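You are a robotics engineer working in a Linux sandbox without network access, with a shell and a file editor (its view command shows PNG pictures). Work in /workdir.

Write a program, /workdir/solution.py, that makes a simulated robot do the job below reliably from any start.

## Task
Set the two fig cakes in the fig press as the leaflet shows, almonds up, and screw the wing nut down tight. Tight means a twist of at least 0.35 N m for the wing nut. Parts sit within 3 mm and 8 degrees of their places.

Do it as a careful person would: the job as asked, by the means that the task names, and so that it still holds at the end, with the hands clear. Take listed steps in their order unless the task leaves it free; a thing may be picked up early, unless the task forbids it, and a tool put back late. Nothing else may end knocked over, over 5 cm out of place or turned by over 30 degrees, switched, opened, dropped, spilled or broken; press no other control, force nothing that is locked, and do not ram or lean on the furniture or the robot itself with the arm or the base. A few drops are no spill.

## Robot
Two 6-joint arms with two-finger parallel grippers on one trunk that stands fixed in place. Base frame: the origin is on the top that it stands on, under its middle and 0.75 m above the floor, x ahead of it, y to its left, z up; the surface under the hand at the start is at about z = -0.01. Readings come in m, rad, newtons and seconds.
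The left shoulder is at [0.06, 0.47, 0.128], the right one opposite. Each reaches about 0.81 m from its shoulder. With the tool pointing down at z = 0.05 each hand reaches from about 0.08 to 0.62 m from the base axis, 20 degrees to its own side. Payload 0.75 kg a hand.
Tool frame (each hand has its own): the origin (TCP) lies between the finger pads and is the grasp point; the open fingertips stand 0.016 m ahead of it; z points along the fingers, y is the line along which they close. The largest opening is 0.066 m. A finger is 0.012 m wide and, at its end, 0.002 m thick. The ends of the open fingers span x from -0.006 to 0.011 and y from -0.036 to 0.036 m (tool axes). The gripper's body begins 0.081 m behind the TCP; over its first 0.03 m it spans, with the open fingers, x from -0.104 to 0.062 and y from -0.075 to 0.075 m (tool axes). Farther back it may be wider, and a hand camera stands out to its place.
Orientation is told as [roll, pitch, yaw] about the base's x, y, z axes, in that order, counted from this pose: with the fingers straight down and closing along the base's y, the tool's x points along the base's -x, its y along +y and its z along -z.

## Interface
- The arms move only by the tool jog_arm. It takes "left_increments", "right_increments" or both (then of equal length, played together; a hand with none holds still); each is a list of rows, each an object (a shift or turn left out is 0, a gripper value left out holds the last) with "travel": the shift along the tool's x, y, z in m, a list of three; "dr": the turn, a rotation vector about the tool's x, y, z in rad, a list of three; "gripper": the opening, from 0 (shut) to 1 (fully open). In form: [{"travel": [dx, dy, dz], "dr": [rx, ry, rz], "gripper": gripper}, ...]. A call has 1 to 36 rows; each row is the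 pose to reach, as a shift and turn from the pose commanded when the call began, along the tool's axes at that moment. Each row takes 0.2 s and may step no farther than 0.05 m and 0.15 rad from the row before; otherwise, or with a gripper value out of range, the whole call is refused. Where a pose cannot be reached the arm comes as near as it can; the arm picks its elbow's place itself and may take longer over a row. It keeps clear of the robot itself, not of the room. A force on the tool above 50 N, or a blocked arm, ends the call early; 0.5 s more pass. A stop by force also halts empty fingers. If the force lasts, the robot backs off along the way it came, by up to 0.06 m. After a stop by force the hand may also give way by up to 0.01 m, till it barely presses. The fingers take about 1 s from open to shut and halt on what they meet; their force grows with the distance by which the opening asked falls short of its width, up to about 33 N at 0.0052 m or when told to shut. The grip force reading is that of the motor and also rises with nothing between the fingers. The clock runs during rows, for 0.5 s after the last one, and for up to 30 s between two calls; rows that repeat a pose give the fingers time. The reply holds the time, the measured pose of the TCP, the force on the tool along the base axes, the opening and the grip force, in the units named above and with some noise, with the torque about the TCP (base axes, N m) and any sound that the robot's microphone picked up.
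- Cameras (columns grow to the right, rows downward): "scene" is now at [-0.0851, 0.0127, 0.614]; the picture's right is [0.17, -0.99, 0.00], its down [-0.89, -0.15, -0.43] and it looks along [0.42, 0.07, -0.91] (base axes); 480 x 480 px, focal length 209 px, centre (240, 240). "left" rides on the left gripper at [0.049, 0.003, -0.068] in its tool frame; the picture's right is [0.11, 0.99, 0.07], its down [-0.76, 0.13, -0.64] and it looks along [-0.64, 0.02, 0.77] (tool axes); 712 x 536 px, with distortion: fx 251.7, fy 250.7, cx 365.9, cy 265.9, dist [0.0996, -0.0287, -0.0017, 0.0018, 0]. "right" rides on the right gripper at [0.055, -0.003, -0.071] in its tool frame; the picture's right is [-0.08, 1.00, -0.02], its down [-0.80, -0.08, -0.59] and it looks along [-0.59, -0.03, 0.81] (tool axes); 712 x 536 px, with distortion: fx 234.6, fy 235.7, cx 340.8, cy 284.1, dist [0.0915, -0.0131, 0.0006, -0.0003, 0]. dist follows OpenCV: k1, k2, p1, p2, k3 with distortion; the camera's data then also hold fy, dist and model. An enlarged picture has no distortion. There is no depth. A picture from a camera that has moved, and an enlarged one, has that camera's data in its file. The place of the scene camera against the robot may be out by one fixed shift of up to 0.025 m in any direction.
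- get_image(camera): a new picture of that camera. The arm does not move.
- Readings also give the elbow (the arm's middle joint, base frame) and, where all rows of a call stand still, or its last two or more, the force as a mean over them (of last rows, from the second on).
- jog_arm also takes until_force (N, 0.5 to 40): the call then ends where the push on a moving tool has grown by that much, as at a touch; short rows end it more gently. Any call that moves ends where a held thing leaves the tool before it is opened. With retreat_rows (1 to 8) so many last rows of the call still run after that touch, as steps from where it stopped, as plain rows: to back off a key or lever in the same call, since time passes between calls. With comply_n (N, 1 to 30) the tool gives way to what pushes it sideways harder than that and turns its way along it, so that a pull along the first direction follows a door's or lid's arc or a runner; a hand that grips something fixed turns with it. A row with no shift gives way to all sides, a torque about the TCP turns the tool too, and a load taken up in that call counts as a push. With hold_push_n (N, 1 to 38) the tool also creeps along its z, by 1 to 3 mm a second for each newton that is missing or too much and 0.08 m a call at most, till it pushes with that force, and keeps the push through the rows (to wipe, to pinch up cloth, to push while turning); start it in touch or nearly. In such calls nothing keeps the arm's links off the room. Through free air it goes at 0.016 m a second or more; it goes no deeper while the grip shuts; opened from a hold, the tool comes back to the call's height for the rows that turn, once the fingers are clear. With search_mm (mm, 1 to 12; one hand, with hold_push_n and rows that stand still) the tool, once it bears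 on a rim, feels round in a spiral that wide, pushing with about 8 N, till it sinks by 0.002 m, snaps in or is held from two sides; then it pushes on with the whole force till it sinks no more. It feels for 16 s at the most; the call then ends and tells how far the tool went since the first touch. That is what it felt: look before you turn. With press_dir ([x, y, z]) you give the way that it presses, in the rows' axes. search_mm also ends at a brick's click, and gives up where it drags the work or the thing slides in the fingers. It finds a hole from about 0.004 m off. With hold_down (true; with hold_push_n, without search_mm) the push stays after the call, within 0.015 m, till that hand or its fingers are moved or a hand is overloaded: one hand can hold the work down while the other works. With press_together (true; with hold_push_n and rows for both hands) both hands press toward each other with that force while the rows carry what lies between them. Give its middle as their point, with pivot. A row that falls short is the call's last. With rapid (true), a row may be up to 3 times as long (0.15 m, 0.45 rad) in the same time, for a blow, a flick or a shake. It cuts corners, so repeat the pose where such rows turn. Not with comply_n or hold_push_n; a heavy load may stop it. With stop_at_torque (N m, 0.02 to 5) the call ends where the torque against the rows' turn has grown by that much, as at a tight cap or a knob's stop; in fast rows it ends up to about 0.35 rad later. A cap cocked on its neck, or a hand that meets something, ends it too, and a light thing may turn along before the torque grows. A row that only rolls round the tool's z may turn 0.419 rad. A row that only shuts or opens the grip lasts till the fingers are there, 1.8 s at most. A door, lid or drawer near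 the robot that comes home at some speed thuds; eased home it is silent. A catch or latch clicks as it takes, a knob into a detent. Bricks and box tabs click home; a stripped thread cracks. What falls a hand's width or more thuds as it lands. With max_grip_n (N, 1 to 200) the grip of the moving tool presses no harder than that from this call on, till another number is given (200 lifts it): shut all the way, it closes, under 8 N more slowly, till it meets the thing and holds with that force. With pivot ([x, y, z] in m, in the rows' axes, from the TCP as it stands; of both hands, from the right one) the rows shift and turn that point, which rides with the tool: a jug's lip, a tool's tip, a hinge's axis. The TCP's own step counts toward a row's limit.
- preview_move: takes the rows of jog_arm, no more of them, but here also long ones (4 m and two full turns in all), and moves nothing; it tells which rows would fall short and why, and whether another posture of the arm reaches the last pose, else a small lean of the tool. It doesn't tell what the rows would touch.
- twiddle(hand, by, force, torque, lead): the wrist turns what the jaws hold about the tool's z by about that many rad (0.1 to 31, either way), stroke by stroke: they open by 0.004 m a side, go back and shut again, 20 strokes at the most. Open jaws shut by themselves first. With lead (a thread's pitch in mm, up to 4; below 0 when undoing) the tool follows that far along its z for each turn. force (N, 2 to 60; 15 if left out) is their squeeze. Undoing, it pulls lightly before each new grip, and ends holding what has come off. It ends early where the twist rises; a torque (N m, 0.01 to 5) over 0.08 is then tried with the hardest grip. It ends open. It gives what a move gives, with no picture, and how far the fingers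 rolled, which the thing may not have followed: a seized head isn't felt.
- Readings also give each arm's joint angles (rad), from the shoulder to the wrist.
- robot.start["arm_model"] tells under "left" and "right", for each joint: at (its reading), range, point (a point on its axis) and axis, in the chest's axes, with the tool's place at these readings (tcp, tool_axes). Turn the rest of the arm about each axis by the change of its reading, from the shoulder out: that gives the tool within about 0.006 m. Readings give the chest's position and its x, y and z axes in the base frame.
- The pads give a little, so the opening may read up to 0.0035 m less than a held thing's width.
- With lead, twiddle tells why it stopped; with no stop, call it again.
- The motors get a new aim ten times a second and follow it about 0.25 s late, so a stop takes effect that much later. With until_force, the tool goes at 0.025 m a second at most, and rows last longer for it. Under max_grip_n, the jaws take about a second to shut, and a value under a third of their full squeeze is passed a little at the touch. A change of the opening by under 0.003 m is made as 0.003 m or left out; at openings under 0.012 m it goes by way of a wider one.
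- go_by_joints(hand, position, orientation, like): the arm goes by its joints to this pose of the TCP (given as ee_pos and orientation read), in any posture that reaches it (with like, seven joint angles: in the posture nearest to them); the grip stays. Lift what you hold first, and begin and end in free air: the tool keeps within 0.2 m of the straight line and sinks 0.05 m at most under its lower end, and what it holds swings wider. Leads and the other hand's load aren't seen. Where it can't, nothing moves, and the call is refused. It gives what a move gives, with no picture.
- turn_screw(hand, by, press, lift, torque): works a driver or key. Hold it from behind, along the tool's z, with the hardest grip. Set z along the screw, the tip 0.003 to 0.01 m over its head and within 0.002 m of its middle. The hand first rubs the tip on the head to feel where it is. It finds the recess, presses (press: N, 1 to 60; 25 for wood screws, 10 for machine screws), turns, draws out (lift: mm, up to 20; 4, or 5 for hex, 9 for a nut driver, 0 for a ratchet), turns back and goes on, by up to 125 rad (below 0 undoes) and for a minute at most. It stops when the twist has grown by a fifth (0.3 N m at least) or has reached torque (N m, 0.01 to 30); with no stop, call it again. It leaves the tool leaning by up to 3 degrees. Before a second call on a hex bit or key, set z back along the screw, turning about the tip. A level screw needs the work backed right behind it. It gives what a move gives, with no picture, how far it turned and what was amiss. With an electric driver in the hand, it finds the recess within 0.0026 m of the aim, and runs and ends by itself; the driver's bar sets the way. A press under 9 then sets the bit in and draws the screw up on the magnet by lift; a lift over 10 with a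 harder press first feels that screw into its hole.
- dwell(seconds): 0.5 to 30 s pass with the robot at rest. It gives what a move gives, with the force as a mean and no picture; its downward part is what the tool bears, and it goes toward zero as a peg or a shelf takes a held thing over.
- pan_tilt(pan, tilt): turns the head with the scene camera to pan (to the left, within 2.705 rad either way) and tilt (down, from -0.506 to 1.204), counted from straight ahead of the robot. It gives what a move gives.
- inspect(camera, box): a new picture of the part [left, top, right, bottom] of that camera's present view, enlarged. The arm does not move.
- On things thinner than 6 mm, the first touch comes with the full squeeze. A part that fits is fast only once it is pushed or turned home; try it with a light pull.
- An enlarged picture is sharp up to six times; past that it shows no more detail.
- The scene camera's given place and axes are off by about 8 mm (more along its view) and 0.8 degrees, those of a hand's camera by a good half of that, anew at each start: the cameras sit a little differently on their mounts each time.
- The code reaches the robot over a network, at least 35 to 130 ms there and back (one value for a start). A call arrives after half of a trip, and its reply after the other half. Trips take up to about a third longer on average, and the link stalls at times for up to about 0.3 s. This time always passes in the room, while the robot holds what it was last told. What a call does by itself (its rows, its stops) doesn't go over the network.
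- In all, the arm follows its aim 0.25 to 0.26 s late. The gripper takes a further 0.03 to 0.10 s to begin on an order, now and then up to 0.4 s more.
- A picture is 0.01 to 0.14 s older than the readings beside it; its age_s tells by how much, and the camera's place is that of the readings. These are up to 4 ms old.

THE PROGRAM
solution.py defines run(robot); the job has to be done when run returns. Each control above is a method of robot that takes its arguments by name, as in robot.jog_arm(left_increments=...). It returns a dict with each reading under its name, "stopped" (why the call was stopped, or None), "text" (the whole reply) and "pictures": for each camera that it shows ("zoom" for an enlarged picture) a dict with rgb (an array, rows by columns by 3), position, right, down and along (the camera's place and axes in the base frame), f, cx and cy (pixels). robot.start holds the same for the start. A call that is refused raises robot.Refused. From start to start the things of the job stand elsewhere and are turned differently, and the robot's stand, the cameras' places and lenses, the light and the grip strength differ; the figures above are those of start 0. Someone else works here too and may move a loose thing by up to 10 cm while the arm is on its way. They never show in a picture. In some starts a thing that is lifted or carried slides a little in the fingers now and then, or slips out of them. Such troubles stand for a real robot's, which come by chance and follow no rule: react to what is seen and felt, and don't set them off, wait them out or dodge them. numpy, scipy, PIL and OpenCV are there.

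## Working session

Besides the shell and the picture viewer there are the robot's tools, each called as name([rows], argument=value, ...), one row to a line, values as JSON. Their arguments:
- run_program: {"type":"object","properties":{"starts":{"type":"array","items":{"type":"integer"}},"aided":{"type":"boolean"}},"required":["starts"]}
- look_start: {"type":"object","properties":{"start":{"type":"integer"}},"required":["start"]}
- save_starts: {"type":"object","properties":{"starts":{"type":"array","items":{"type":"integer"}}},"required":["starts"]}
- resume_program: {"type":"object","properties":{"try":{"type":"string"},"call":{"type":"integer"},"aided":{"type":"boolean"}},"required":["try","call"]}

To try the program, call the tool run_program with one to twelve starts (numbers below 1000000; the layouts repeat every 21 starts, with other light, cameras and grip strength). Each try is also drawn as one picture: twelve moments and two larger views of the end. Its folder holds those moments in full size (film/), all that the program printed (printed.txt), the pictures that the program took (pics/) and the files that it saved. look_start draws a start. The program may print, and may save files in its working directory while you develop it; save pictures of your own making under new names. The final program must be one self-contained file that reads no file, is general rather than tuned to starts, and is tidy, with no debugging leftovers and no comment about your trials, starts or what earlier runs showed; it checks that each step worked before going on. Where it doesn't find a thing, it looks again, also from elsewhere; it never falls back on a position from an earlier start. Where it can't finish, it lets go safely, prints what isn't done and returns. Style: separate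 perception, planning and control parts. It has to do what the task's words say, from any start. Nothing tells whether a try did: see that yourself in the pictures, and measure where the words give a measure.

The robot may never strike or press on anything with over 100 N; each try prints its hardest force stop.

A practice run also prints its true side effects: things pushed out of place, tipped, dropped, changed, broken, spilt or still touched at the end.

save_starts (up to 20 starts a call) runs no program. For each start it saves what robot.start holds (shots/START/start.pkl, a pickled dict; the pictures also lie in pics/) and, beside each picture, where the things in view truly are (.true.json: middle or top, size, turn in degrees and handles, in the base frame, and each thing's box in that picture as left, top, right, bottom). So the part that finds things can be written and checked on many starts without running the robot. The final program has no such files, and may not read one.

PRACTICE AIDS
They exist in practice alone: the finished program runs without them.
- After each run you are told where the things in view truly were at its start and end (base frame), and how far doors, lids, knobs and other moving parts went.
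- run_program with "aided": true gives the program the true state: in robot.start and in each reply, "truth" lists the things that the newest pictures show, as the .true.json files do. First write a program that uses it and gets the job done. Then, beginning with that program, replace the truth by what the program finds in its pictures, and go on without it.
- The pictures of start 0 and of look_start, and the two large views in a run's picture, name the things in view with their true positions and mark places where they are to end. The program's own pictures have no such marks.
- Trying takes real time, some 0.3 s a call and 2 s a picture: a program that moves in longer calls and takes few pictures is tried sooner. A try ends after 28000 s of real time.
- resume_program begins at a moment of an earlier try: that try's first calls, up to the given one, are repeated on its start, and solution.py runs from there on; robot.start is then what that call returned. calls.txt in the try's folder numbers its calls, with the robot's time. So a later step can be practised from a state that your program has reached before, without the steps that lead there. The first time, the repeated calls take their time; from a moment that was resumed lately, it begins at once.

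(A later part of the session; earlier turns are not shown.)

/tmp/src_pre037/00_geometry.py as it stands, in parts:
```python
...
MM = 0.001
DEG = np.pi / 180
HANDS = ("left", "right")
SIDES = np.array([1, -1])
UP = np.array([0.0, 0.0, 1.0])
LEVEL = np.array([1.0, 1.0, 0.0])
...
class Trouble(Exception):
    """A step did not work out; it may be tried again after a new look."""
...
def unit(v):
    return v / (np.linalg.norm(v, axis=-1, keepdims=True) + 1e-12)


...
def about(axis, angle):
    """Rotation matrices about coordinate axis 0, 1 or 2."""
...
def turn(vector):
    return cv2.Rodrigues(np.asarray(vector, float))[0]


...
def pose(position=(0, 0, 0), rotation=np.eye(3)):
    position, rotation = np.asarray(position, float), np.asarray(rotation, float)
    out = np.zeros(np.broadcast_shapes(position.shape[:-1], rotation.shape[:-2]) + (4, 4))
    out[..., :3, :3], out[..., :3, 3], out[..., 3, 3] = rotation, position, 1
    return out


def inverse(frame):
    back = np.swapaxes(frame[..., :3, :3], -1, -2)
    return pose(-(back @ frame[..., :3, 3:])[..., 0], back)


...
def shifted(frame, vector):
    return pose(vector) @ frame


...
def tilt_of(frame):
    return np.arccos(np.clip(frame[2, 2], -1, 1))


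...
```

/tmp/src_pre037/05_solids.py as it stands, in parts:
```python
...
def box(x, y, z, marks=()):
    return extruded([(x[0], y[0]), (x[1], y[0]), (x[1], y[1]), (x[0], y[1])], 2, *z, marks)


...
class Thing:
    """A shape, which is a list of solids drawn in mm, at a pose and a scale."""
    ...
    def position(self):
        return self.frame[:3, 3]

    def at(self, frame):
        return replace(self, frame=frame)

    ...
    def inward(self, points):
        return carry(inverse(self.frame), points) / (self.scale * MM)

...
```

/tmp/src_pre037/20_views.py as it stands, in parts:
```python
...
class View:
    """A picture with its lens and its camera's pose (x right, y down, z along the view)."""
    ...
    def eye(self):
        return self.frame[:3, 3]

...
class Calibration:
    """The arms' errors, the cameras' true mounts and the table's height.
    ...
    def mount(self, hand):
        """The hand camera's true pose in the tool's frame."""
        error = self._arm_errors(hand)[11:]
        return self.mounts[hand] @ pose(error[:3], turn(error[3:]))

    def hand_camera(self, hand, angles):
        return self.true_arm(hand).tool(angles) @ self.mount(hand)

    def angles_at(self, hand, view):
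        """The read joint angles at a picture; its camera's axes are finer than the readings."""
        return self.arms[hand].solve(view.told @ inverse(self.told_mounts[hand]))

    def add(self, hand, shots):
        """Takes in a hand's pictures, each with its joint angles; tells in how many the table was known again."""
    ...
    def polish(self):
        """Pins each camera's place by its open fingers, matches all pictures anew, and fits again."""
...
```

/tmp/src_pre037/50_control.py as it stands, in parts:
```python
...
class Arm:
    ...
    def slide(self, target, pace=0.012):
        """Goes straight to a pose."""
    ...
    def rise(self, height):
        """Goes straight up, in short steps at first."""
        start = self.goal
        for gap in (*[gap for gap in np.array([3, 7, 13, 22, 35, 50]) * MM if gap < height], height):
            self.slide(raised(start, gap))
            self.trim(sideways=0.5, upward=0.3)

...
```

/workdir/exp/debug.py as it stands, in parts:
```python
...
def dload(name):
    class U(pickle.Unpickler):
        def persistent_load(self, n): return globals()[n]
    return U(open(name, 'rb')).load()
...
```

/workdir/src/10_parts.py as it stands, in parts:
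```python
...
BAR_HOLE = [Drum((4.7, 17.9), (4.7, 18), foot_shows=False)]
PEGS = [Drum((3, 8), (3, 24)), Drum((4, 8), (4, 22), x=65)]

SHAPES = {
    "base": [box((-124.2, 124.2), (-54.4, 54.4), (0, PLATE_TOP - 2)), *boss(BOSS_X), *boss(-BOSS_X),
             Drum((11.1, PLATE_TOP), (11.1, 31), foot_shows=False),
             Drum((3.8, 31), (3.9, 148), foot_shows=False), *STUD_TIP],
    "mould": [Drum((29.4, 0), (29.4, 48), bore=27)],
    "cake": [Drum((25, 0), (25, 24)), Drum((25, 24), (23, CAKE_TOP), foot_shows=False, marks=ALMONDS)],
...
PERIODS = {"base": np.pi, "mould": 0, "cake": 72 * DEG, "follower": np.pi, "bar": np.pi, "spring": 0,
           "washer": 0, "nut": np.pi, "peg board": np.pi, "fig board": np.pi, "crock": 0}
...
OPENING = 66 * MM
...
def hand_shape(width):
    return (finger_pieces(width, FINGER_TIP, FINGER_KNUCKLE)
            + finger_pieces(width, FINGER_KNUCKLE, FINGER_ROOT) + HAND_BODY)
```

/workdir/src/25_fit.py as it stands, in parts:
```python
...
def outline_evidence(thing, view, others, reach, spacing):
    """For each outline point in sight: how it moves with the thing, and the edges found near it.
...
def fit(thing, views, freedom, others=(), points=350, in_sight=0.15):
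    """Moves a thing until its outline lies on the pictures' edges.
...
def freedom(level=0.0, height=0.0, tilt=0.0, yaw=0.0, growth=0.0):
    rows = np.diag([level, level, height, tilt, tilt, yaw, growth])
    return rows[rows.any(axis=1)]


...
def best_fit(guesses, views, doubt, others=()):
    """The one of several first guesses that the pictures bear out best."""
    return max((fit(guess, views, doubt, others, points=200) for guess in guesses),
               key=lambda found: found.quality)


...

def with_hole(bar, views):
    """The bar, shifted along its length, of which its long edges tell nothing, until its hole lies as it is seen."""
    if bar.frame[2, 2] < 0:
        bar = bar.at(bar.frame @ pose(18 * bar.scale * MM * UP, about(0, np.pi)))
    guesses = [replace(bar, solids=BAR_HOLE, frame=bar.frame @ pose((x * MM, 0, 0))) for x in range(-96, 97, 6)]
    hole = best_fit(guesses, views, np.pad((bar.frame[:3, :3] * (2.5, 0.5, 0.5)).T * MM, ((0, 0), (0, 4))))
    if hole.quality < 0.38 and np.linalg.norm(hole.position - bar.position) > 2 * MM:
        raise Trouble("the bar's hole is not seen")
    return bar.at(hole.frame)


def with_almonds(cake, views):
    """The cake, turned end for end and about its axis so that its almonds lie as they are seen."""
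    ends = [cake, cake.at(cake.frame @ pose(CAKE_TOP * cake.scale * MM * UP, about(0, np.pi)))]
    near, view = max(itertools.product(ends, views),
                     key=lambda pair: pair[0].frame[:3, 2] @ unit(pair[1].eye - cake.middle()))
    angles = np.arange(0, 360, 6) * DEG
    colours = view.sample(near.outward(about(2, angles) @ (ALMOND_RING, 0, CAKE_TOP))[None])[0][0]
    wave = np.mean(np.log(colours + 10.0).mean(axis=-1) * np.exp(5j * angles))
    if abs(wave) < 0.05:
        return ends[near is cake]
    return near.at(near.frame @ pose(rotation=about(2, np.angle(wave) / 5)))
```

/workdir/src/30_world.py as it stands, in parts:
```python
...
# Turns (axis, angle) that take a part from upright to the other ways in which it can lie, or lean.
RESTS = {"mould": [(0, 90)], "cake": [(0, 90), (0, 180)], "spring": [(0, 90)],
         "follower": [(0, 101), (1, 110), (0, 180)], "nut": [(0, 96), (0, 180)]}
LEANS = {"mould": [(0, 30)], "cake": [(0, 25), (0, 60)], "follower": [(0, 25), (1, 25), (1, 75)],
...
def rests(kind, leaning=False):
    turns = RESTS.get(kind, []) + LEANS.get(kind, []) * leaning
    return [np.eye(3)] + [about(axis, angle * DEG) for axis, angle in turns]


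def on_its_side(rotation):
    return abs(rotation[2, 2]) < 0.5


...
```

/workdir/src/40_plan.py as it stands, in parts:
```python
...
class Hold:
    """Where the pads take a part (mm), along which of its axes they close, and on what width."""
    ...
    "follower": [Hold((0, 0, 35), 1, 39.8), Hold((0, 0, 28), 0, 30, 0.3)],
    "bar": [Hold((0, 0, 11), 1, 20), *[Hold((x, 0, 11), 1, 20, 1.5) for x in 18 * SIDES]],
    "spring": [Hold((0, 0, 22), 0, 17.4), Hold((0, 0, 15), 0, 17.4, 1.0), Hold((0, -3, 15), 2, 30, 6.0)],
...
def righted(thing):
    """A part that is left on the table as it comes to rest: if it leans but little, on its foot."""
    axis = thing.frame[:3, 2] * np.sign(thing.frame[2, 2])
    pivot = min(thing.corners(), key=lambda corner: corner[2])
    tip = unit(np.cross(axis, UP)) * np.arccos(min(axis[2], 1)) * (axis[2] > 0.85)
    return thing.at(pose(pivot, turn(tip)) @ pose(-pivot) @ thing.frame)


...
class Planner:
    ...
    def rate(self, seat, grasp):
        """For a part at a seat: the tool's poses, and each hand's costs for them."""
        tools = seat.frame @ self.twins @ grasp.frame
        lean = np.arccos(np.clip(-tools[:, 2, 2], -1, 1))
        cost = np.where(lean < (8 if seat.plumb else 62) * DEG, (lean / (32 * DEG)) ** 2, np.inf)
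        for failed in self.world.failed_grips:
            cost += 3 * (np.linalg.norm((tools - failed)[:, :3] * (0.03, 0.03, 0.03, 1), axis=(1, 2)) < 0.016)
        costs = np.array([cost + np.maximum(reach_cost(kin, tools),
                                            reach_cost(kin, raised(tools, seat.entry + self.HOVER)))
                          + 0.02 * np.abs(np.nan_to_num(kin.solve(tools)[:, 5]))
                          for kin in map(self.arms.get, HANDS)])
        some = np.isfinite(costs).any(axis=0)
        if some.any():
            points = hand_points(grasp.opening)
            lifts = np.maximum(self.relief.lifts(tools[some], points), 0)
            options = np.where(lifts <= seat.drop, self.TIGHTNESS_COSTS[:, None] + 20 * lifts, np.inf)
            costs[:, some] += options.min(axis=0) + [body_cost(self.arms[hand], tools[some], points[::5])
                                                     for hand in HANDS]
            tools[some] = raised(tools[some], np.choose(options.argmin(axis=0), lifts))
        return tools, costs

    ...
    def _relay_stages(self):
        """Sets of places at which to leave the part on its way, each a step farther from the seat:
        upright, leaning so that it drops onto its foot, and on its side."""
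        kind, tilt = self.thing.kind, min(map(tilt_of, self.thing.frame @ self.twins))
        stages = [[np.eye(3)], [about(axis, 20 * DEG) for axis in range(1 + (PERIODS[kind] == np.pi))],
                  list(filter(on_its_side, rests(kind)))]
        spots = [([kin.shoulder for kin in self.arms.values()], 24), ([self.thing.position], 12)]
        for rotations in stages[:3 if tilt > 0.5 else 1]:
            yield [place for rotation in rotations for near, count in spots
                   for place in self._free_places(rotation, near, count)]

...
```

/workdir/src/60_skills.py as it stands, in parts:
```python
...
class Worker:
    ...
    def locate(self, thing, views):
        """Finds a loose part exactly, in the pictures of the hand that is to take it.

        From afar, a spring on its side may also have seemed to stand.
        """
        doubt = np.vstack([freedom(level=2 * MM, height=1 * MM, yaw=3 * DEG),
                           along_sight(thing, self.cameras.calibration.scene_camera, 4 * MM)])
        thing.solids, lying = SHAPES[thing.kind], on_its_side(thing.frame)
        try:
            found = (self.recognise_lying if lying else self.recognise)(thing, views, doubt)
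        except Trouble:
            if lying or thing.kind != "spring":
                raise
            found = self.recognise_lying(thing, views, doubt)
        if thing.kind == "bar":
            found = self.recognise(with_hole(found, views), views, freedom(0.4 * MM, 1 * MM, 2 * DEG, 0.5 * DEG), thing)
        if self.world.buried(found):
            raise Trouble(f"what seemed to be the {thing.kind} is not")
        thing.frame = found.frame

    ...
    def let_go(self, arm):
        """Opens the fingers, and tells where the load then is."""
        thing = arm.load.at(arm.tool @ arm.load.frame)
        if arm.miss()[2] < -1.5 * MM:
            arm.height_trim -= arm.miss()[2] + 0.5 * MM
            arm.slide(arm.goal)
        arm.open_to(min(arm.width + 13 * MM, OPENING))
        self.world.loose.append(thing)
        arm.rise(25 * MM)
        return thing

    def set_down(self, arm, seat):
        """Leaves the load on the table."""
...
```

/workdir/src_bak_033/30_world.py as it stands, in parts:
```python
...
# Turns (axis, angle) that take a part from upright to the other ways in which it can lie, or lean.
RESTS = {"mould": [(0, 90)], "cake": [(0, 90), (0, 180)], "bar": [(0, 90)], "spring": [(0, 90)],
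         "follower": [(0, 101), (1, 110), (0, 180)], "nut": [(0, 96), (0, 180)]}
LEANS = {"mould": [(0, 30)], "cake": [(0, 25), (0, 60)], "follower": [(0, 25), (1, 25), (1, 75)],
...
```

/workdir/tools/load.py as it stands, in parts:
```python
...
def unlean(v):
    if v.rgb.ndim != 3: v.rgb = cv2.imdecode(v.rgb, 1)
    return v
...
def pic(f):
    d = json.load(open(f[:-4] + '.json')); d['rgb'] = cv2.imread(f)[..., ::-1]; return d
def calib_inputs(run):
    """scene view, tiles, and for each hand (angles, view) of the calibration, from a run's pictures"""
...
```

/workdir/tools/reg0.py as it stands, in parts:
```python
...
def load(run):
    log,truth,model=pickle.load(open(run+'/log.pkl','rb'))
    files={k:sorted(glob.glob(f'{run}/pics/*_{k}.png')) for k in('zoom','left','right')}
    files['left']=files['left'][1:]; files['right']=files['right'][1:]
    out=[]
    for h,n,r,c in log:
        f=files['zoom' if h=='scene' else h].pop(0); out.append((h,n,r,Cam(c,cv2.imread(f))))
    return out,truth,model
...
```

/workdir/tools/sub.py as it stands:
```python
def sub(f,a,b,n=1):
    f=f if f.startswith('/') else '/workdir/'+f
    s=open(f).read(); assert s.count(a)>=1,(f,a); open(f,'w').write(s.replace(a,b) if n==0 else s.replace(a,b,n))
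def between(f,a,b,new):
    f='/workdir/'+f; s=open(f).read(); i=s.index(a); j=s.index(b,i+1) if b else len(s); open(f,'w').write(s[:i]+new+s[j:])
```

View /workdir/pics/bar320.png

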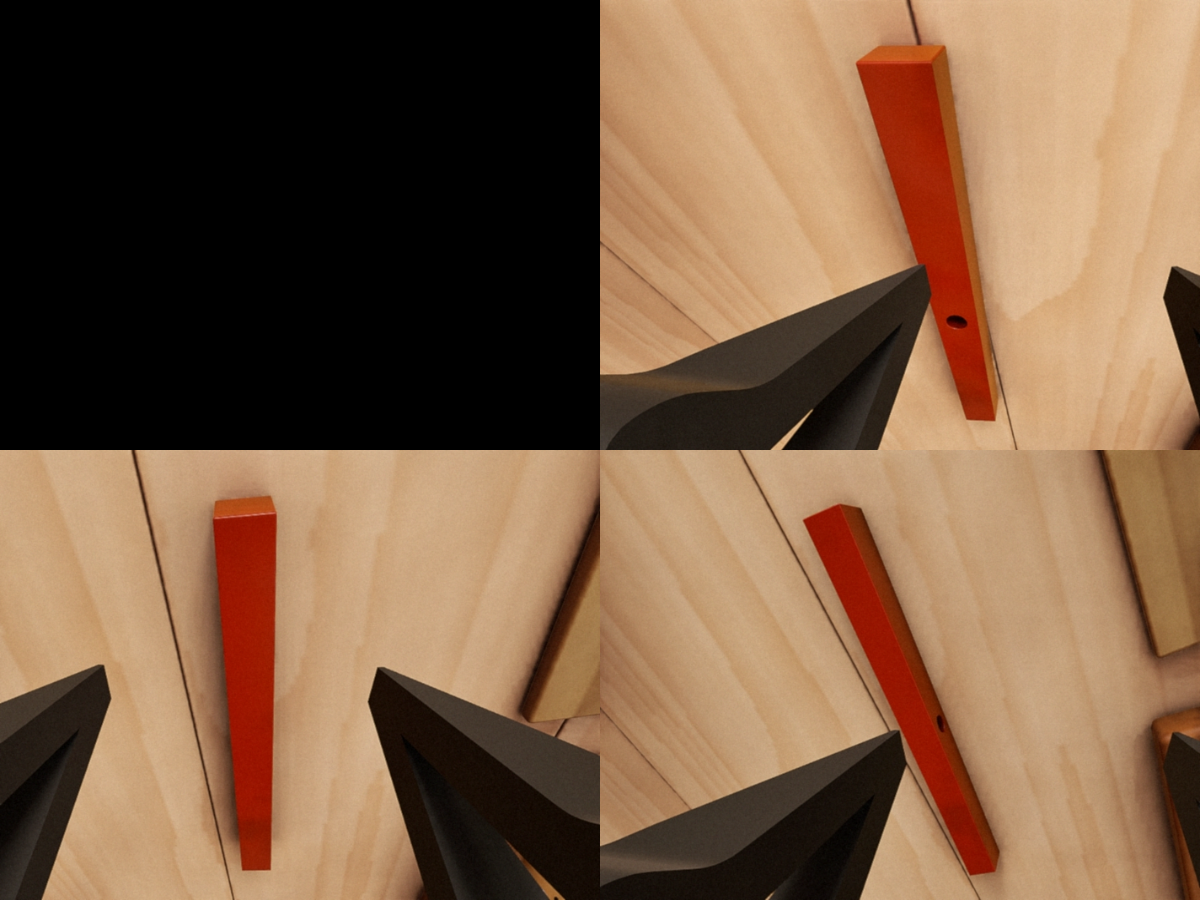

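View /workdir/runs/040_start321/film.png

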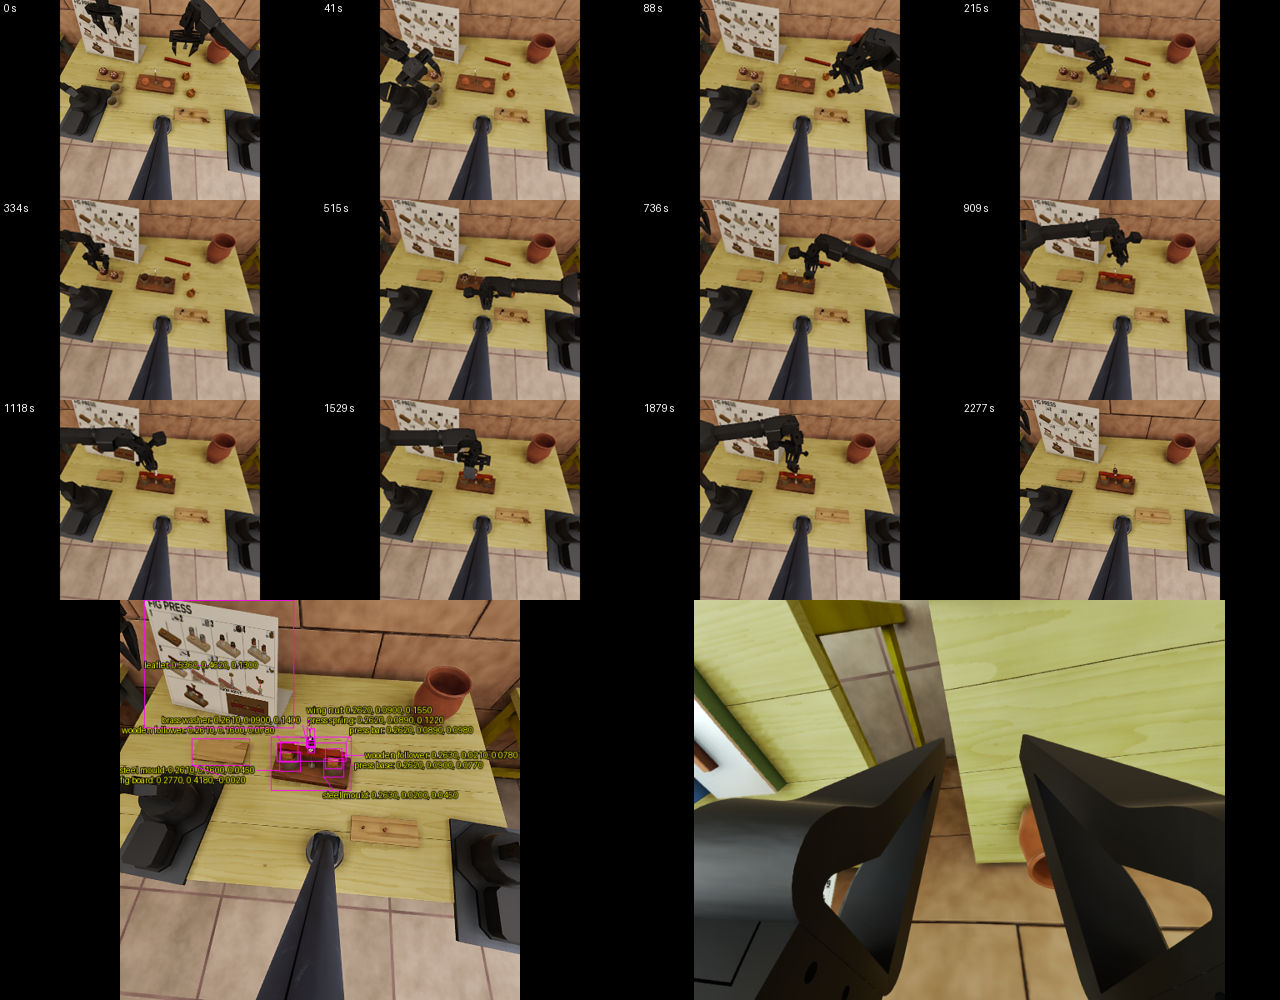

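```bash
cd /workdir; cat src/00_geometry.py | sed -n 1,80p; cat tools/mock.py tools/sub.py tools/load.py; ls exp
```

```text
"""Assembles the fig press: moulds, cakes, followers, bar, spring, washer and wing nut.

The file has five parts: geometry, perception, planning, control and the job itself.
Lengths are in m, angles in rad; a pose is a 4 x 4 matrix in the base frame.
"""
import copy
import itertools
from dataclasses import dataclass, field, replace
from functools import cached_property, lru_cache

import cv2
import numpy as np
from scipy.optimize import least_squares
from scipy.spatial.transform import Rotation

MM = 0.001
DEG = np.pi / 180
HANDS = ("left", "right")
SIDES = np.array([1, -1])
UP = np.array([0.0, 0.0, 1.0])
LEVEL = np.array([1.0, 1.0, 0.0])
TOOL_DOWN = np.diag([-1.0, 1.0, -1.0])


class Trouble(Exception):
    """A step did not work out; it may be tried again after a new look."""


# ======================================================================================
# Geometry
# ======================================================================================

def unit(v):
    return v / (np.linalg.norm(v, axis=-1, keepdims=True) + 1e-12)


def wrap(angle, period=2 * np.pi):
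    return (angle + period / 2) % period - period / 2


def about(axis, angle):
    """Rotation matrices about coordinate axis 0, 1 or 2."""
    angle = np.asarray(angle, float)
    i, j = (axis + 1) % 3, (axis + 2) % 3
    out = np.zeros(angle.shape + (3, 3))
    out[..., axis, axis] = 1
    out[..., i, i] = out[..., j, j] = np.cos(angle)
    out[..., j, i] = np.sin(angle)
    out[..., i, j] = -np.sin(angle)
    return out


def turn(vector):
    return cv2.Rodrigues(np.asarray(vector, float))[0]


def turn_vector(matrix):
    return Rotation.from_matrix(matrix).as_rotvec()


def pose(position=(0, 0, 0), rotation=np.eye(3)):
    position, rotation = np.asarray(position, float), np.asarray(rotation, float)
    out = np.zeros(np.broadcast_shapes(position.shape[:-1], rotation.shape[:-2]) + (4, 4))
    out[..., :3, :3], out[..., :3, 3], out[..., 3, 3] = rotation, position, 1
    return out


def inverse(frame):
    back = np.swapaxes(frame[..., :3, :3], -1, -2)
    return pose(-(back @ frame[..., :3, 3:])[..., 0], back)


def carry(frame, points):
    """Points given in a frame (or in each of several), told in that frame's parent."""
    return points @ np.swapaxes(frame[..., :3, :3], -1, -2) + (
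        frame[:3, 3] if frame.ndim == 2 else frame[..., None, :3, 3])


def shifted(frame, vector):
    return pose(vector) @ frame
"""dry run of planning and control: ideal robot, no pictures"""
import sys; sys.path[:0]=['/workdir/tools']
exec(open('/workdir/tools/load.py').read())
import data
N={'press base':'base','steel mould':'mould','fig cake':'cake','wooden follower':'follower','press bar':'bar','press spring':'spring','brass washer':'washer','wing nut':'nut','stoneware crock':'crock'}
def world_of(n):
    TT=data.truth(n); b=[t for t in TT if t['name']=='press base'][0]; w=World(b['foot_top_z'][0]); w.scale=b['size'][0]/.25
    for t in TT:
        k=N.get(t['name'],t['name']); F=pose(t['centre'][:2]+[t['foot_top_z'][0]],about(2,t['yaw']*DEG))
        if k not in SHAPES: continue
        th=Thing(k,SHAPES[k],F,w.scale)
        if k=='leaflet': th.scale=t['size'][0]/.42; th.frame=F@pose((0,-t['size'][1]/2,0))
        elif k=='crock': th.scale=1.0
        if k=='fig board': th.scale=t['size'][0]/.17
        (w.press if k=='base' else w.loose if k in HOLDS else w.boards if k in BOARDS else w.fixed).append(th)
    w.surveyed=w.ground(); return w
class Mock:
    class Refused(Exception): pass
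    def __init__(s,n):
        s.start=pickle.load(open(f'/workdir/shots/{n}/start.pkl','rb')); s.state={k:v for k,v in s.start.items() if k!='pictures'}; s.state['stopped']=None; s.state['text']=''; s.calls=s.pics=0; s.turned=0
        s.cmd={h:pose(s.start[h+'_ee_pos'],Rotation.from_euler('xyz',s.start[h+'_orientation']).as_matrix()@TOOL_DOWN) for h in HANDS}
    def reply(s):
        s.calls+=1
        for h in HANDS:
            a=s.job.arms[h]; T=a.told.tool(a.wanted)
            s.state[h+'_ee_pos']=T[:3,3]; s.state[h+'_orientation']=Rotation.from_matrix(T[:3,:3]@TOOL_DOWN).as_euler('xyz')
        return dict(s.state)
    def jog_arm(s,**k):
        for h in HANDS:
            rows=k.get(h+'_increments'); prev=np.eye(4)
            if not rows: continue
            assert len(rows)<=36
            for r in rows:
                T=pose(r.get('travel',(0,0,0)),turn(r.get('dr',(0,0,0)))); d=inverse(prev)@T; prev=T; v=turn_vector(d[:3,:3])
                if np.linalg.norm(d[:3,3])>0.05 or np.linalg.norm(v)>0.15: raise s.Refused('step %s %s'%(d[:3,3]/MM,v/DEG))
                if 'gripper' in r:
                    w=r['gripper']*OPENING
                    s.state[h+'_grip_width']=w if w>0 else s.meets
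        if k.get('stop_at_torque',0)>0.12:
            s.turned+=1
            if s.turned>11:
                for h in HANDS: s.state[h+'_wrist_torque']=[0,0,1.1]
                return dict(s.reply(),stopped='torque')
        return s.reply()
    def go_by_joints(s,**k): return s.reply()
    def dwell(s,**k): return s.reply()
    def get_image(s,camera): s.pics+=1; return dict(s.reply(),pictures=s.start['pictures'])
def dry(n,extra=None):
    r=Mock(n); job=r.job=Job(r); G=globals(); out=[]; t0=time.process_time()
    G['fit']=lambda thing,*a,**k: replace(thing,quality=0.7)
    def prepare():
        for a in job.arms.values(): job.park(a)
        job.world=world_of(n); c=job.cameras.calibration=Calibration({h:a.told for h,a in job.arms.items()},[job.cameras.picture('scene')])
        for h in HANDS: c.told_mounts[h]=c.mounts[h]=inverse(r.cmd[h])@job.cameras.picture(h).told
    job.prepare=prepare
    def close_up(arm,*a): r.pics+=1; arm.rest(); return job.cameras.on_hand(arm.hand)
    job.cameras.close_up=close_up; job.recover=job.withdraw; job.watch_press=lambda: None; G['with_hole']=lambda b,v: b; G['shows_coils']=lambda *a: True; G['with_almonds']=lambda c,v: c
    take=job.take
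    def take1(arm,thing,grasp): r.meets=grasp.width; out.append('%s:%s%.0f'%(thing.kind[:3],arm.hand[0],np.degrees(np.arccos(-grasp.frame[2,2])))); take(arm,thing,grasp)
    job.take=take1
    if extra: extra(job)
    try: job.work()
    except SystemError: pass
    print(n,*out,'calls',r.calls,'pics',r.pics,'cpu %.0f'%(time.process_time()-t0),flush=True)
if __name__=='__main__':
    for n in map(int,sys.argv[1:]):
        try: dry(n)
        except Exception: print(n,traceback.format_exc(-3))
def sub(f,a,b,n=1):
    f=f if f.startswith('/') else '/workdir/'+f
    s=open(f).read(); assert s.count(a)>=1,(f,a); open(f,'w').write(s.replace(a,b) if n==0 else s.replace(a,b,n))
def between(f,a,b,new):
    f='/workdir/'+f; s=open(f).read(); i=s.index(a); j=s.index(b,i+1) if b else len(s); open(f,'w').write(s[:i]+new+s[j:])
"""exec the current sources + debug harness in this namespace"""
import glob
for f in sorted(glob.glob('/workdir/src/*.py')) + ['/workdir/exp/debug.py']:
    exec(compile(open(f).read(), f, 'exec'), globals())
def unlean(v):
    if v.rgb.ndim != 3: v.rgb = cv2.imdecode(v.rgb, 1)
    return v
def fits_of(run):
    fits, scene = dload('/workdir/runs/%s/fits.pkl' % run)
    return {f[0]: (f[1], [unlean(v) for v in f[2]], *f[3:]) for f in fits}, [(n, dict(p, rgb=cv2.imdecode(p['rgb'], 1))) for n, p in scene]
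import json, os
def pic(f):
    d = json.load(open(f[:-4] + '.json')); d['rgb'] = cv2.imread(f)[..., ::-1]; return d
def calib_inputs(run):
    """scene view, tiles, and for each hand (angles, view) of the calibration, from a run's pictures"""
    n = int(run.split('start')[1]); P = sorted(glob.glob('/workdir/runs/%s/pics/*.png' % run), key=lambda f: int(os.path.basename(f).split('_')[0]))
    f = '/workdir/runs/%s/start.pkl' % run
    st = pickle.load(open(f if os.path.exists(f) else '/workdir/shots/%d/start.pkl' % n, 'rb'))
    kin = {h: Kinematics(st['arm_model'][h], st['chest position']) for h in HANDS}
    first = [i for i, f in enumerate(P) if f.endswith('left.png')][1]
    tiles = [View(pic(f)) for f in P[:first] if 'zoom' in f]; whole = View(pic([f for f in P if 'scene' in f][1])); shots = []
    for h in HANDS:
        tool = pose(st[h + '_ee_pos'], Rotation.from_euler('xyz', st[h + '_orientation']).as_matrix() @ TOOL_DOWN)
        views = [View(pic(f)) for f in P if f.endswith(h + '.png')]; mount = inverse(tool) @ views[0].told
        shots += [(h, kin[h].solve(v.told @ inverse(mount)), v) for v in views[1:]]
    return kin, whole, tiles, shots
def calibrated(run):
    """calibration, whole view and tiles of a run (cached)"""
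    kin, whole, tiles, shots = calib_inputs(run); f = '/workdir/runs/%s/cal.pkl' % run
    if not os.path.exists(f):
        c = Calibration(kin, tiles)
        for h in HANDS: c.add(h, [s[1:] for s in shots if s[0] == h][:9])
        c.polish(); pickle.dump((c.scene_camera, c.table), open(f, 'wb'))
    cam, table = pickle.load(open(f, 'rb'))
    for v in [whole] + tiles: v.frame = cam
    return table, whole, tiles
def show_top(top, things, name, lo, hi, zoom=2):
    a, b = [((np.array(p) - top.CORNER) / MM).astype(int) for p in (lo, hi)]
    im = cv2.resize(top.rgb[a[0]:b[0], a[1]:b[1], ::-1], None, fx=zoom, fy=zoom, interpolation=cv2.INTER_CUBIC); eye = top.frame[:3, 3]
    for t in things:
        p = t.outline(eye, 3.0)[0]; p = eye + (p - eye) * (eye[2] - top.height) / (eye[2] - p[:, 2:])
        for u in ((p[:, :2] - top.CORNER) / MM - a + .5) * zoom - .5: cv2.circle(im, (int(u[1]), int(u[0])), 1, (0, 255, 0), -1)
    cv2.imwrite(name, im[::-1, ::-1])
def recover_inputs(run, call):
    """job at a recover checkpoint and the top view that it then took"""
    job, _, _ = dload('/workdir/runs/%s/ck_%d.pkl' % (run, call)); scene = [(n, p) for n, p in fits_of(run)[1] if n > call]
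    k = next((i for i in range(1, len(scene)) if scene[i][0] > scene[i - 1][0] + 1), len(scene))
    return job, TopView([View(p, job.cameras.calibration.scene_camera) for _, p in scene[:k]], job.world.table)
def brief(t): return '%s %s t%.0f q%.2f' % (t.kind, np.round(t.middle() / MM).astype(int), tilt_of(t.frame) / DEG, t.quality)
def first_top(run, job):
    scene = fits_of(run)[1]; k = next((i for i in range(1, len(scene)) if scene[i][0] > scene[i - 1][0] + 1), len(scene))
    return TopView([View(p, job.cameras.calibration.scene_camera) for _, p in scene[1:k]], job.world.table)
common.py
debug.py
drop.py
drop2.py
e1.py
e2.py
e3.py
n1.py
p1.py
p2.py
res.py
```

```bash
cd /workdir && python3 - <<'E'
exec(open('tools/sub.py').read())
sub('src/10_parts.py','''PEGS = [''','''BAR_ENDS = [box((x - 0.05, x + 0.05), (-8, 8), (17.9, 18)) for x in 100 * SIDES]
PEGS = [''')
between('src/25_fit.py','def with_hole(','def with_almonds(','''def with_hole(bar, views):
    """The bar, shifted along its length and rolled over, of which its long edges tell little, to match its hole.

    Where its ends are seen, and its top has no hole midway between them, it lies on its side.
    """
    middle = 9 * bar.scale * MM * UP
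    rolls = pose(middle, about(0, np.arange(4) * np.pi / 2)) @ pose(-middle)
    upright = max(bar.frame @ rolls, key=lambda frame: frame[2, 2])

    def along(solids, reach):
        guesses = [replace(bar, solids=solids, frame=upright @ pose((x * MM, 0, 0)))
                   for x in range(-reach, reach + 1, 6)]
        return best_fit(guesses, views, np.pad((upright[:3, :3] * (2.5, 0.5, 0.5)).T * MM, ((0, 0), (0, 4))))

    hole = along(BAR_HOLE, 96)
    if hole.quality > 0.38:
        return bar.at(hole.frame)
    ends = along(BAR_ENDS, 18)
    if ends.quality < 0.4:
        raise Trouble("neither the bar's hole nor its ends are seen")
    in_sight = any(outline_evidence(hole.at(ends.frame), view, (), 0, 6.0) for view in views)
    is_blank = in_sight and (hole.quality < 0.2 or np.linalg.norm(hole.position - ends.position) > 3 * MM)
    return bar.at(ends.frame @ rolls[int(is_blank)])


''')
sub('src/30_world.py','''"spring": [(0, 90)],
''','''"bar": [(0, 90)], "spring": [(0, 90)],
''')
sub('src/40_plan.py','''for x in 18 * SIDES]],''','''for x in 18 * SIDES],
            Hold((0, -4, 9), 2, 18, 2.0)],''')
sub('src/40_plan.py','''    tip = unit(np.cross(axis, UP)) * np.arccos(min(axis[2], 1)) * (axis[2] > 0.85)
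    return thing.at(pose(pivot, turn(tip)) @ pose(-pivot) @ thing.frame)
''','''    lean = np.arccos(min(axis[2], 1))
    tip = unit(np.cross(axis, UP)) * lean * (lean < (48 if thing.kind == "bar" else 32) * DEG)
    return thing.at(pose(pivot, turn(tip)) @ pose(-pivot) @ thing.frame)


def tipped(kind):
    """The ways in which a part may be left leaning, so that it drops onto its foot."""
    if kind == "bar":
        return [about(0, 44 * DEG)]
    return [about(axis, 20 * DEG) for axis in range(1 + (PERIODS[kind] == np.pi))]


def way_out(tools):
    """The shift that draws the lower finger from under a part that is let go with the hand far aslant."""
    return -16 * MM * unit(tools[..., :3, 2] * LEVEL) * (np.abs(tools[..., 2, 1:2]) > 0.6)
''')
sub('src/40_plan.py','''            lifts = np.maximum(self.relief.lifts(tools[some], points), 0)
''','''            lifts, out = np.maximum(self.relief.lifts(tools[some], points), 0), way_out(tools[some])
            if out.any():
                lifts = np.maximum(lifts, self.relief.lifts(shifted(tools[some], out), points))
''')
sub('src/40_plan.py','''        stages = [[np.eye(3)], [about(axis, 20 * DEG) for axis in range(1 + (PERIODS[kind] == np.pi))],
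                  list(filter(on_its_side, rests(kind)))]
''','''        stages = [[np.eye(3)], tipped(kind), list(filter(on_its_side, rests(kind)))]
''')
sub('src/60_skills.py','''        self.world.loose.append(thing)
        arm.rise(25 * MM)
''','''        self.world.loose.append(thing)
        if way_out(arm.goal).any():
            arm.slide(shifted(arm.goal, way_out(arm.goal)), pace=2 * MM)
        arm.rise(25 * MM)
''')
sub('src/60_skills.py','''SHAPES[thing.kind], on_its_side(thing.frame)
''','''SHAPES[thing.kind], on_its_side(thing.frame) and thing.kind != "bar"
''')
E
./build.sh && python3 tools/lint.py; cat src/20_views.py | sed -n 1,120p
```

```text
lines 2645 long []
# ======================================================================================
# Perception: pictures and self-calibration
# ======================================================================================

class View:
    """A picture with its lens and its camera's pose (x right, y down, z along the view)."""

    def __init__(self, picture, frame=None):
        self.rgb = np.ascontiguousarray(picture["rgb"], dtype=np.uint8)
        self.size = np.array(self.rgb.shape[1::-1])
        self.focal = np.array([picture["f"], picture.get("fy", picture["f"])])
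        self.centre = np.array([picture["cx"], picture["cy"]]) - 0.5
        self.dist = np.array(picture.get("dist", np.zeros(5)), float)
        left, _, right = np.linalg.svd(np.stack([picture[k] for k in ("right", "down", "along")], 1))
        self.told = pose(picture["position"], left @ right)
        self.frame = self.told if frame is None else frame
        self.riders = []

    @property
    def eye(self):
        return self.frame[:3, 3]

    def project(self, points):
        """Pixels of points, and whether they lie in the picture."""
        local = (points - self.eye) @ self.frame[:3, :3]
        flat = local[..., :2] / np.maximum(local[..., 2:], 1e-3)
        seen = local[..., 2] > 0.01
        if self.dist.any():
            x, y = flat[..., 0], flat[..., 1]
            k1, k2, p1, p2 = self.dist[:4]
            rr = np.minimum(x * x + y * y, 2.6)
            seen &= rr < 2.6
            gain = 1 + rr * (k1 + k2 * rr)
            flat = np.stack([x * gain + 2 * p1 * x * y + p2 * (rr + 2 * x * x),
                             y * gain + 2 * p2 * x * y + p1 * (rr + 2 * y * y)], axis=-1)
        pixels = self.centre + self.focal * flat
        return pixels, seen & np.all((pixels > 1) & (pixels < self.size - 2), axis=-1)

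    def sample(self, points):
        """Colours at a grid of points, and where they are in the picture."""
        pixels, seen = self.project(points)
        return cv2.remap(self.rgb, pixels.astype(np.float32), None, cv2.INTER_LINEAR), seen


def stretched(camera, squash):
    """A camera's pose as seen from a squashed thing, were all space stretched to undo the squash."""
    return pose(camera[:3, 3] / squash, squash[:, None] * camera[:3, :3])


def meet_level(frame, rays, height):
    """Where rays, given in a camera's frame, meet a level plane."""
    rays = rays @ frame[:3, :3].T
    return frame[:3, 3] + rays * (height - frame[2, 3]) / rays[..., 2:]


def blur(image, sigma):
    return cv2.GaussianBlur(image, (0, 0), sigma)


def slopes(image, sigma):
    """How the colours change from pixel to pixel, to the right and downward."""
    light = blur(np.log(image.astype(np.float32) + 20), sigma)
    return [cv2.Sobel(light, -1, dx, 1 - dx, scale=1 / 8) for dx in (1, 0)]


@lru_cache(maxsize=4)
def slopes_of(view):
    return slopes(view.rgb, 1.0)


class TopView:
    """Pictures laid out on a level plane, one cell to the mm; rows run along x."""

    CORNER = np.array([-0.2, -0.65])
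    SHAPE = (1000, 1400)
    WAYS = 8

    def __init__(self, views, height):
        self.views, self.height, self.frame, self.eye = views, height, views[0].frame, views[0].eye
        self.rgb = np.zeros(self.SHAPE + (3,), np.uint8)
        self.source = np.zeros(self.SHAPE, np.uint8)
        cells = np.stack(np.indices(self.SHAPE, np.int16), axis=-1)
        for number, view in enumerate(views, 1):
            rows, columns = 10 * np.array(np.nonzero(view.project(self.points(cells[::10, ::10]))[1]))
            for row in range(max(rows.min() - 20, 0), min(rows.max() + 20, len(cells)), 100) if len(rows) else ():
                part = np.s_[row:row + 100, max(columns.min() - 20, 0):columns.max() + 20]
                colours, seen = view.sample(self.points(cells[part]))
                self.rgb[part][seen] = colours[seen]
                self.source[part][seen] = number

    def points(self, cells):
        level = np.full(cells.shape[:-1] + (1,), self.height)
        return np.concatenate([self.CORNER + MM * cells, level], axis=-1)

    def rays(self, cells):
        return carry(inverse(self.frame), self.points(cells))

    @cached_property
    def edges(self):
        """How strong an edge runs through each cell, and its direction; faint ones on seams are left out."""
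        cos = sin = 0
        for channel in cv2.split(self.rgb):
            dy, dx = slopes(channel, 0.8)
            cos, sin = cos + dy * dy - dx * dx, sin - 2 * dx * dy
        least, most = [operation(self.source, np.ones((7, 7))) for operation in (cv2.erode, cv2.dilate)]
        step = (least > 0) * np.maximum(np.hypot(cos, sin) ** 0.5 - np.float32(0.05) * (least < most), 0)
        return step / (step + 0.04), np.arctan2(sin, cos) / 2


def grain(rgb, usable):
    """The fine pattern of a picture, evened out in brightness and contrast."""
    weight = usable.astype(np.float32)
    light = np.log(rgb.astype(np.float32) + 10).mean(axis=-1)

    def mean(image, sigma):
        return blur(image * weight, sigma) / (blur(weight, sigma) + 1e-4)

    fine = mean(light, 0.9) - mean(light, 4)
    return weight * fine / np.sqrt(mean(fine * fine, 5) + 0.003 ** 2)
```

save_starts(starts=[320,321])

```text
shots/320: start.pkl, pics/000_scene.true.json, pics/000_right.true.json, pics/000_left.true.json
shots/321: start.pkl, pics/000_scene.true.json, pics/000_right.true.json, pics/000_left.true.json
```

```bash
cd /workdir && cat > /tmp/t_hole.py <<'E'
exec(open('/workdir/tools/load.py').read())
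import sys
b0=best_fit
Q=[]
def best_fit(g,v,d,o=()):
    r=b0(g,v,d,o); Q.append((round(r.quality,2))); return r
def ends_q(bar,views):
    g=[replace(bar,solids=BAR_ENDS,frame=bar.frame@pose((x*MM,0,0))) for x in range(-18,19,6)]
    r=b0(g,views,np.pad((bar.frame[:3,:3]*(2.5,.5,.5)).T*MM,((0,0),(0,4))))
    return '%.2f dx %.1f'%(r.quality,bar.inward(r.position)[0])
for run in sorted(glob.glob('/workdir/runs/039_start*')+glob.glob('/workdir/runs/037_start*')):
    run=os.path.basename(run)
    fits,_=dload('/workdir/runs/%s/fits.pkl'%run)
    seen=set()
    for n,thing,views,fr,others,out in fits:
        key=tuple(views[0].eye.round(5))
        if thing.kind=='bar' and len(views)==2 and out.position[2]<0.05 and key not in seen:
            seen.add(key); views=[unlean(v) for v in views]; Q.clear()
            try: r=with_hole(out,views); s='tilt %.0f dx %.1f ends %s'%(tilt_of(r.frame)/DEG,out.inward(r.middle())[0],ends_q(r,views))
            except Trouble as e: s=str(e)
            print(run,n,'q%.2f'%out.quality,Q,s,flush=True)
E
OMP_NUM_THREADS=1 python3 /tmp/t_hole.py
```

```text
037_start142 76 q0.75 [np.float64(0.8)] tilt 0 dx 0.1 ends 0.89 dx -0.8
037_start150 81 q0.77 [np.float64(0.82)] tilt 0 dx -0.4 ends 0.94 dx 0.3
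037_start152 62 q0.72 [np.float64(0.79)] tilt 0 dx -0.6 ends 0.88 dx 0.7
037_start154 97 q0.34 [np.float64(0.14), np.float64(0.04)] neither the bar's hole nor its ends are seen
037_start154 132 q0.35 [np.float64(0.67)] tilt 6 dx 0.3 ends 0.71 dx -4.5
037_start157 97 q0.61 [np.float64(0.81)] tilt 0 dx 0.4 ends 0.79 dx -0.4
037_start161 88 q0.82 [np.float64(0.83)] tilt 0 dx -0.1 ends 0.89 dx -0.4
037_start161 92 q0.21 [np.float64(0.2), np.float64(0.08)] neither the bar's hole nor its ends are seen
037_start161 95 q0.25 [np.float64(0.13), np.float64(0.24)] neither the bar's hole nor its ends are seen
037_start161 97 q0.26 [np.float64(0.25), np.float64(0.43)] tilt 73 dx -23.3 ends 0.24 dx 5.3
037_start161 100 q0.36 [np.float64(0.3), np.float64(0.18)] neither the bar's hole nor its ends are seen
037_start161 104 q0.63 [np.float64(0.75)] tilt 2 dx -0.3 ends 0.85 dx 0.2
037_start161 105 q0.21 [np.float64(0.15), np.float64(0.07)] neither the bar's hole nor its ends are seen
037_start161 107 q0.59 [np.float64(0.87)] tilt 2 dx -0.2 ends 0.85 dx 0.2
037_start161 110 q0.26 [np.float64(0.13), np.float64(0.23)] neither the bar's hole nor its ends are seen
037_start161 116 q0.21 [np.float64(0.13), np.float64(0.19)] neither the bar's hole nor its ends are seen
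037_start161 121 q0.22 [np.float64(0.15), np.float64(0.14)] neither the bar's hole nor its ends are seen
037_start161 123 q0.64 [np.float64(0.79)] tilt 1 dx -0.2 ends 0.86 dx 0.2
037_start163 77 q0.82 [np.float64(0.82)] tilt 0 dx -0.5 ends 0.88 dx 0.9
037_start48 78 q0.64 [np.float64(0.56)] tilt 0 dx -0.2 ends 0.92 dx 0.3
037_start70 68 q0.82 [np.float64(0.77)] tilt 0 dx -0.6 ends 0.85 dx 0.2
039_start300 74 q0.59 [np.float64(0.6)] tilt 0 dx -0.2 ends 0.91 dx 0.2
039_start301 68 q0.31 [np.float64(0.13), np.float64(0.09)] neither the bar's hole nor its ends are seen
039_start301 71 q0.56 [np.float64(0.71)] tilt 1 dx -0.5 ends 0.79 dx 2.2
039_start302 67 q0.82 [np.float64(0.89)] tilt 0 dx -0.7 ends 0.89 dx -0.1
039_start303 89 q0.76 [np.float64(0.82)] tilt 0 dx 0.4 ends 0.90 dx -0.6
039_start304 76 q0.80 [np.float64(0.72)] tilt 0 dx -0.7 ends 0.89 dx 0.6
039_start305 83 q0.64 [np.float64(0.7)] tilt 0 dx -0.0 ends 0.93 dx 0.0
039_start306 85 q0.77 [np.float64(0.81)] tilt 0 dx -0.6 ends 0.72 dx 0.7
039_start307 69 q0.83 [np.float64(0.83)] tilt 0 dx -0.4 ends 0.92 dx 0.6
039_start307 76 q0.63 [np.float64(0.8)] tilt 0 dx -0.2 ends 0.94 dx 0.2
039_start308 78 q0.81 [np.float64(0.82)] tilt 0 dx -0.4 ends 0.89 dx 0.1
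039_start309 68 q0.67 [np.float64(0.84)] tilt 0 dx -0.3 ends 0.76 dx 0.4
039_start310 83 q0.81 [np.float64(0.8)] tilt 0 dx -0.0 ends 0.91 dx -0.3
039_start311 75 q0.82 [np.float64(0.87)] tilt 0 dx -0.5 ends 0.89 dx 0.9
```

```bash
cd /workdir && cat > /tmp/t_hole2.py <<'E'
exec(open('/workdir/tools/load.py').read())
run='040_start320'
kin,whole,tiles,shots=calib_inputs(run)
c=Calibration(kin,tiles)
for h in HANDS: c.add(h,[s[1:] for s in shots if s[0]==h][:9])
c.polish()
b0=best_fit; Q=[]
def best_fit(g,v,d,o=()):
    r=b0(g,v,d,o); Q.append((round(r.quality,2))); return r
P=sorted(glob.glob('/workdir/runs/%s/pics/*_zoom.png'%run),key=lambda f:int(os.path.basename(f).split('_')[0]))
bar=Thing('bar',SHAPES['bar'],pose((0.294,-0.154,c.table),about(2,-98*DEG)),1.0)
prev=None
for f in P:
    n=int(os.path.basename(f).split('_')[0])
    if n<560: continue
    d=json.load(open(f[:-4]+'.json')); e=np.array(d['position']); r=bar.middle()-e
    if e[2]>0.25 or np.dot(r,d['along'])/np.linalg.norm(r)<0.85 or np.linalg.norm(r)>0.25: prev=None; continue
    v=View(pic(f)); v.frame=c.hand_camera('right',c.angles_at('right',v))
    if np.isnan(v.frame).any(): prev=None; continue
    v.riders=[Thing('hand',hand_shape(OPENING),v.frame@inverse(c.mount('right')))]
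    if prev is None: prev=v; continue
    views=[prev,v]; prev=None
    out=fit(bar,views,freedom(2*MM,1*MM,0,3*DEG)); Q.clear()
    try:
        r=with_hole(out,views); r2=fit(r,views,freedom(0.4*MM,1*MM,2*DEG,0.5*DEG)); s='tilt %.0f %s q %.2f'%(tilt_of(r2.frame)/DEG,r2.middle()/MM,r2.quality)
    except Trouble as e: s=str(e)
    print(n,'q%.2f'%out.quality,Q,s,flush=True)
E
OMP_NUM_THREADS=1 python3 /tmp/t_hole2.py
```

```text
572 q0.22 [np.float64(0.17), np.float64(0.08)] neither the bar's hole nor its ends are seen
594 q0.09 [np.float64(0.15), np.float64(0.07)] neither the bar's hole nor its ends are seen
623 q0.52 [np.float64(0.27), np.float64(0.72)] tilt 90 [ 295.3 -151.1    1.3] q 0.82
651 q0.42 [np.float64(0.21), np.float64(0.7)] tilt 92 [ 295.5 -151.7    0.9] q 0.66
679 q0.53 [np.float64(0.25), np.float64(0.82)] tilt 90 [ 295.5 -151.4    1.1] q 0.82
706 q0.47 [np.float64(0.26), np.float64(0.79)] tilt 93 [ 295.3 -151.6    1.4] q 0.63
734 q0.43 [np.float64(0.28), np.float64(0.74)] tilt 92 [ 295.4 -151.3    1.3] q 0.67
762 q0.50 [np.float64(0.25), np.float64(0.82)] tilt 90 [ 295.5 -151.     1.1] q 0.84
817 q0.45 [np.float64(0.25), np.float64(0.83)] tilt 92 [ 295.6 -151.8    0.5] q 0.71
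1063 q0.44 [np.float64(0.19), np.float64(0.64)] tilt 91 [ 294.7 -153.3    1.8] q 0.69
1142 q0.39 [np.float64(0.18), np.float64(0.74)] tilt 91 [ 294.7 -153.3    2.1] q 0.63
1220 q0.51 [np.float64(0.27), np.float64(0.89)] tilt 90 [ 295.  -152.8    1.9] q 0.77
1247 q0.45 [np.float64(0.24), np.float64(0.89)] tilt 91 [ 295.1 -151.2    1.5] q 0.68
1568 q0.36 [np.float64(0.3), np.float64(0.81)] tilt 90 [ 294.9 -153.6   -0.6] q 0.70
1698 q0.51 [np.float64(0.21), np.float64(0.84)] tilt 92 [ 295.3 -153.4    1.3] q 0.75
1776 q0.41 [np.float64(0.21), np.float64(0.71)] tilt 90 [ 295.  -153.7    1. ] q 0.67
1854 q0.46 [np.float64(0.23), np.float64(0.84)] tilt 90 [ 295.3 -151.6    2.9] q 0.57
1959 q0.42 [np.float64(0.56)] tilt 1 [ 279.9 -254.5    6.2] q 0.44
```

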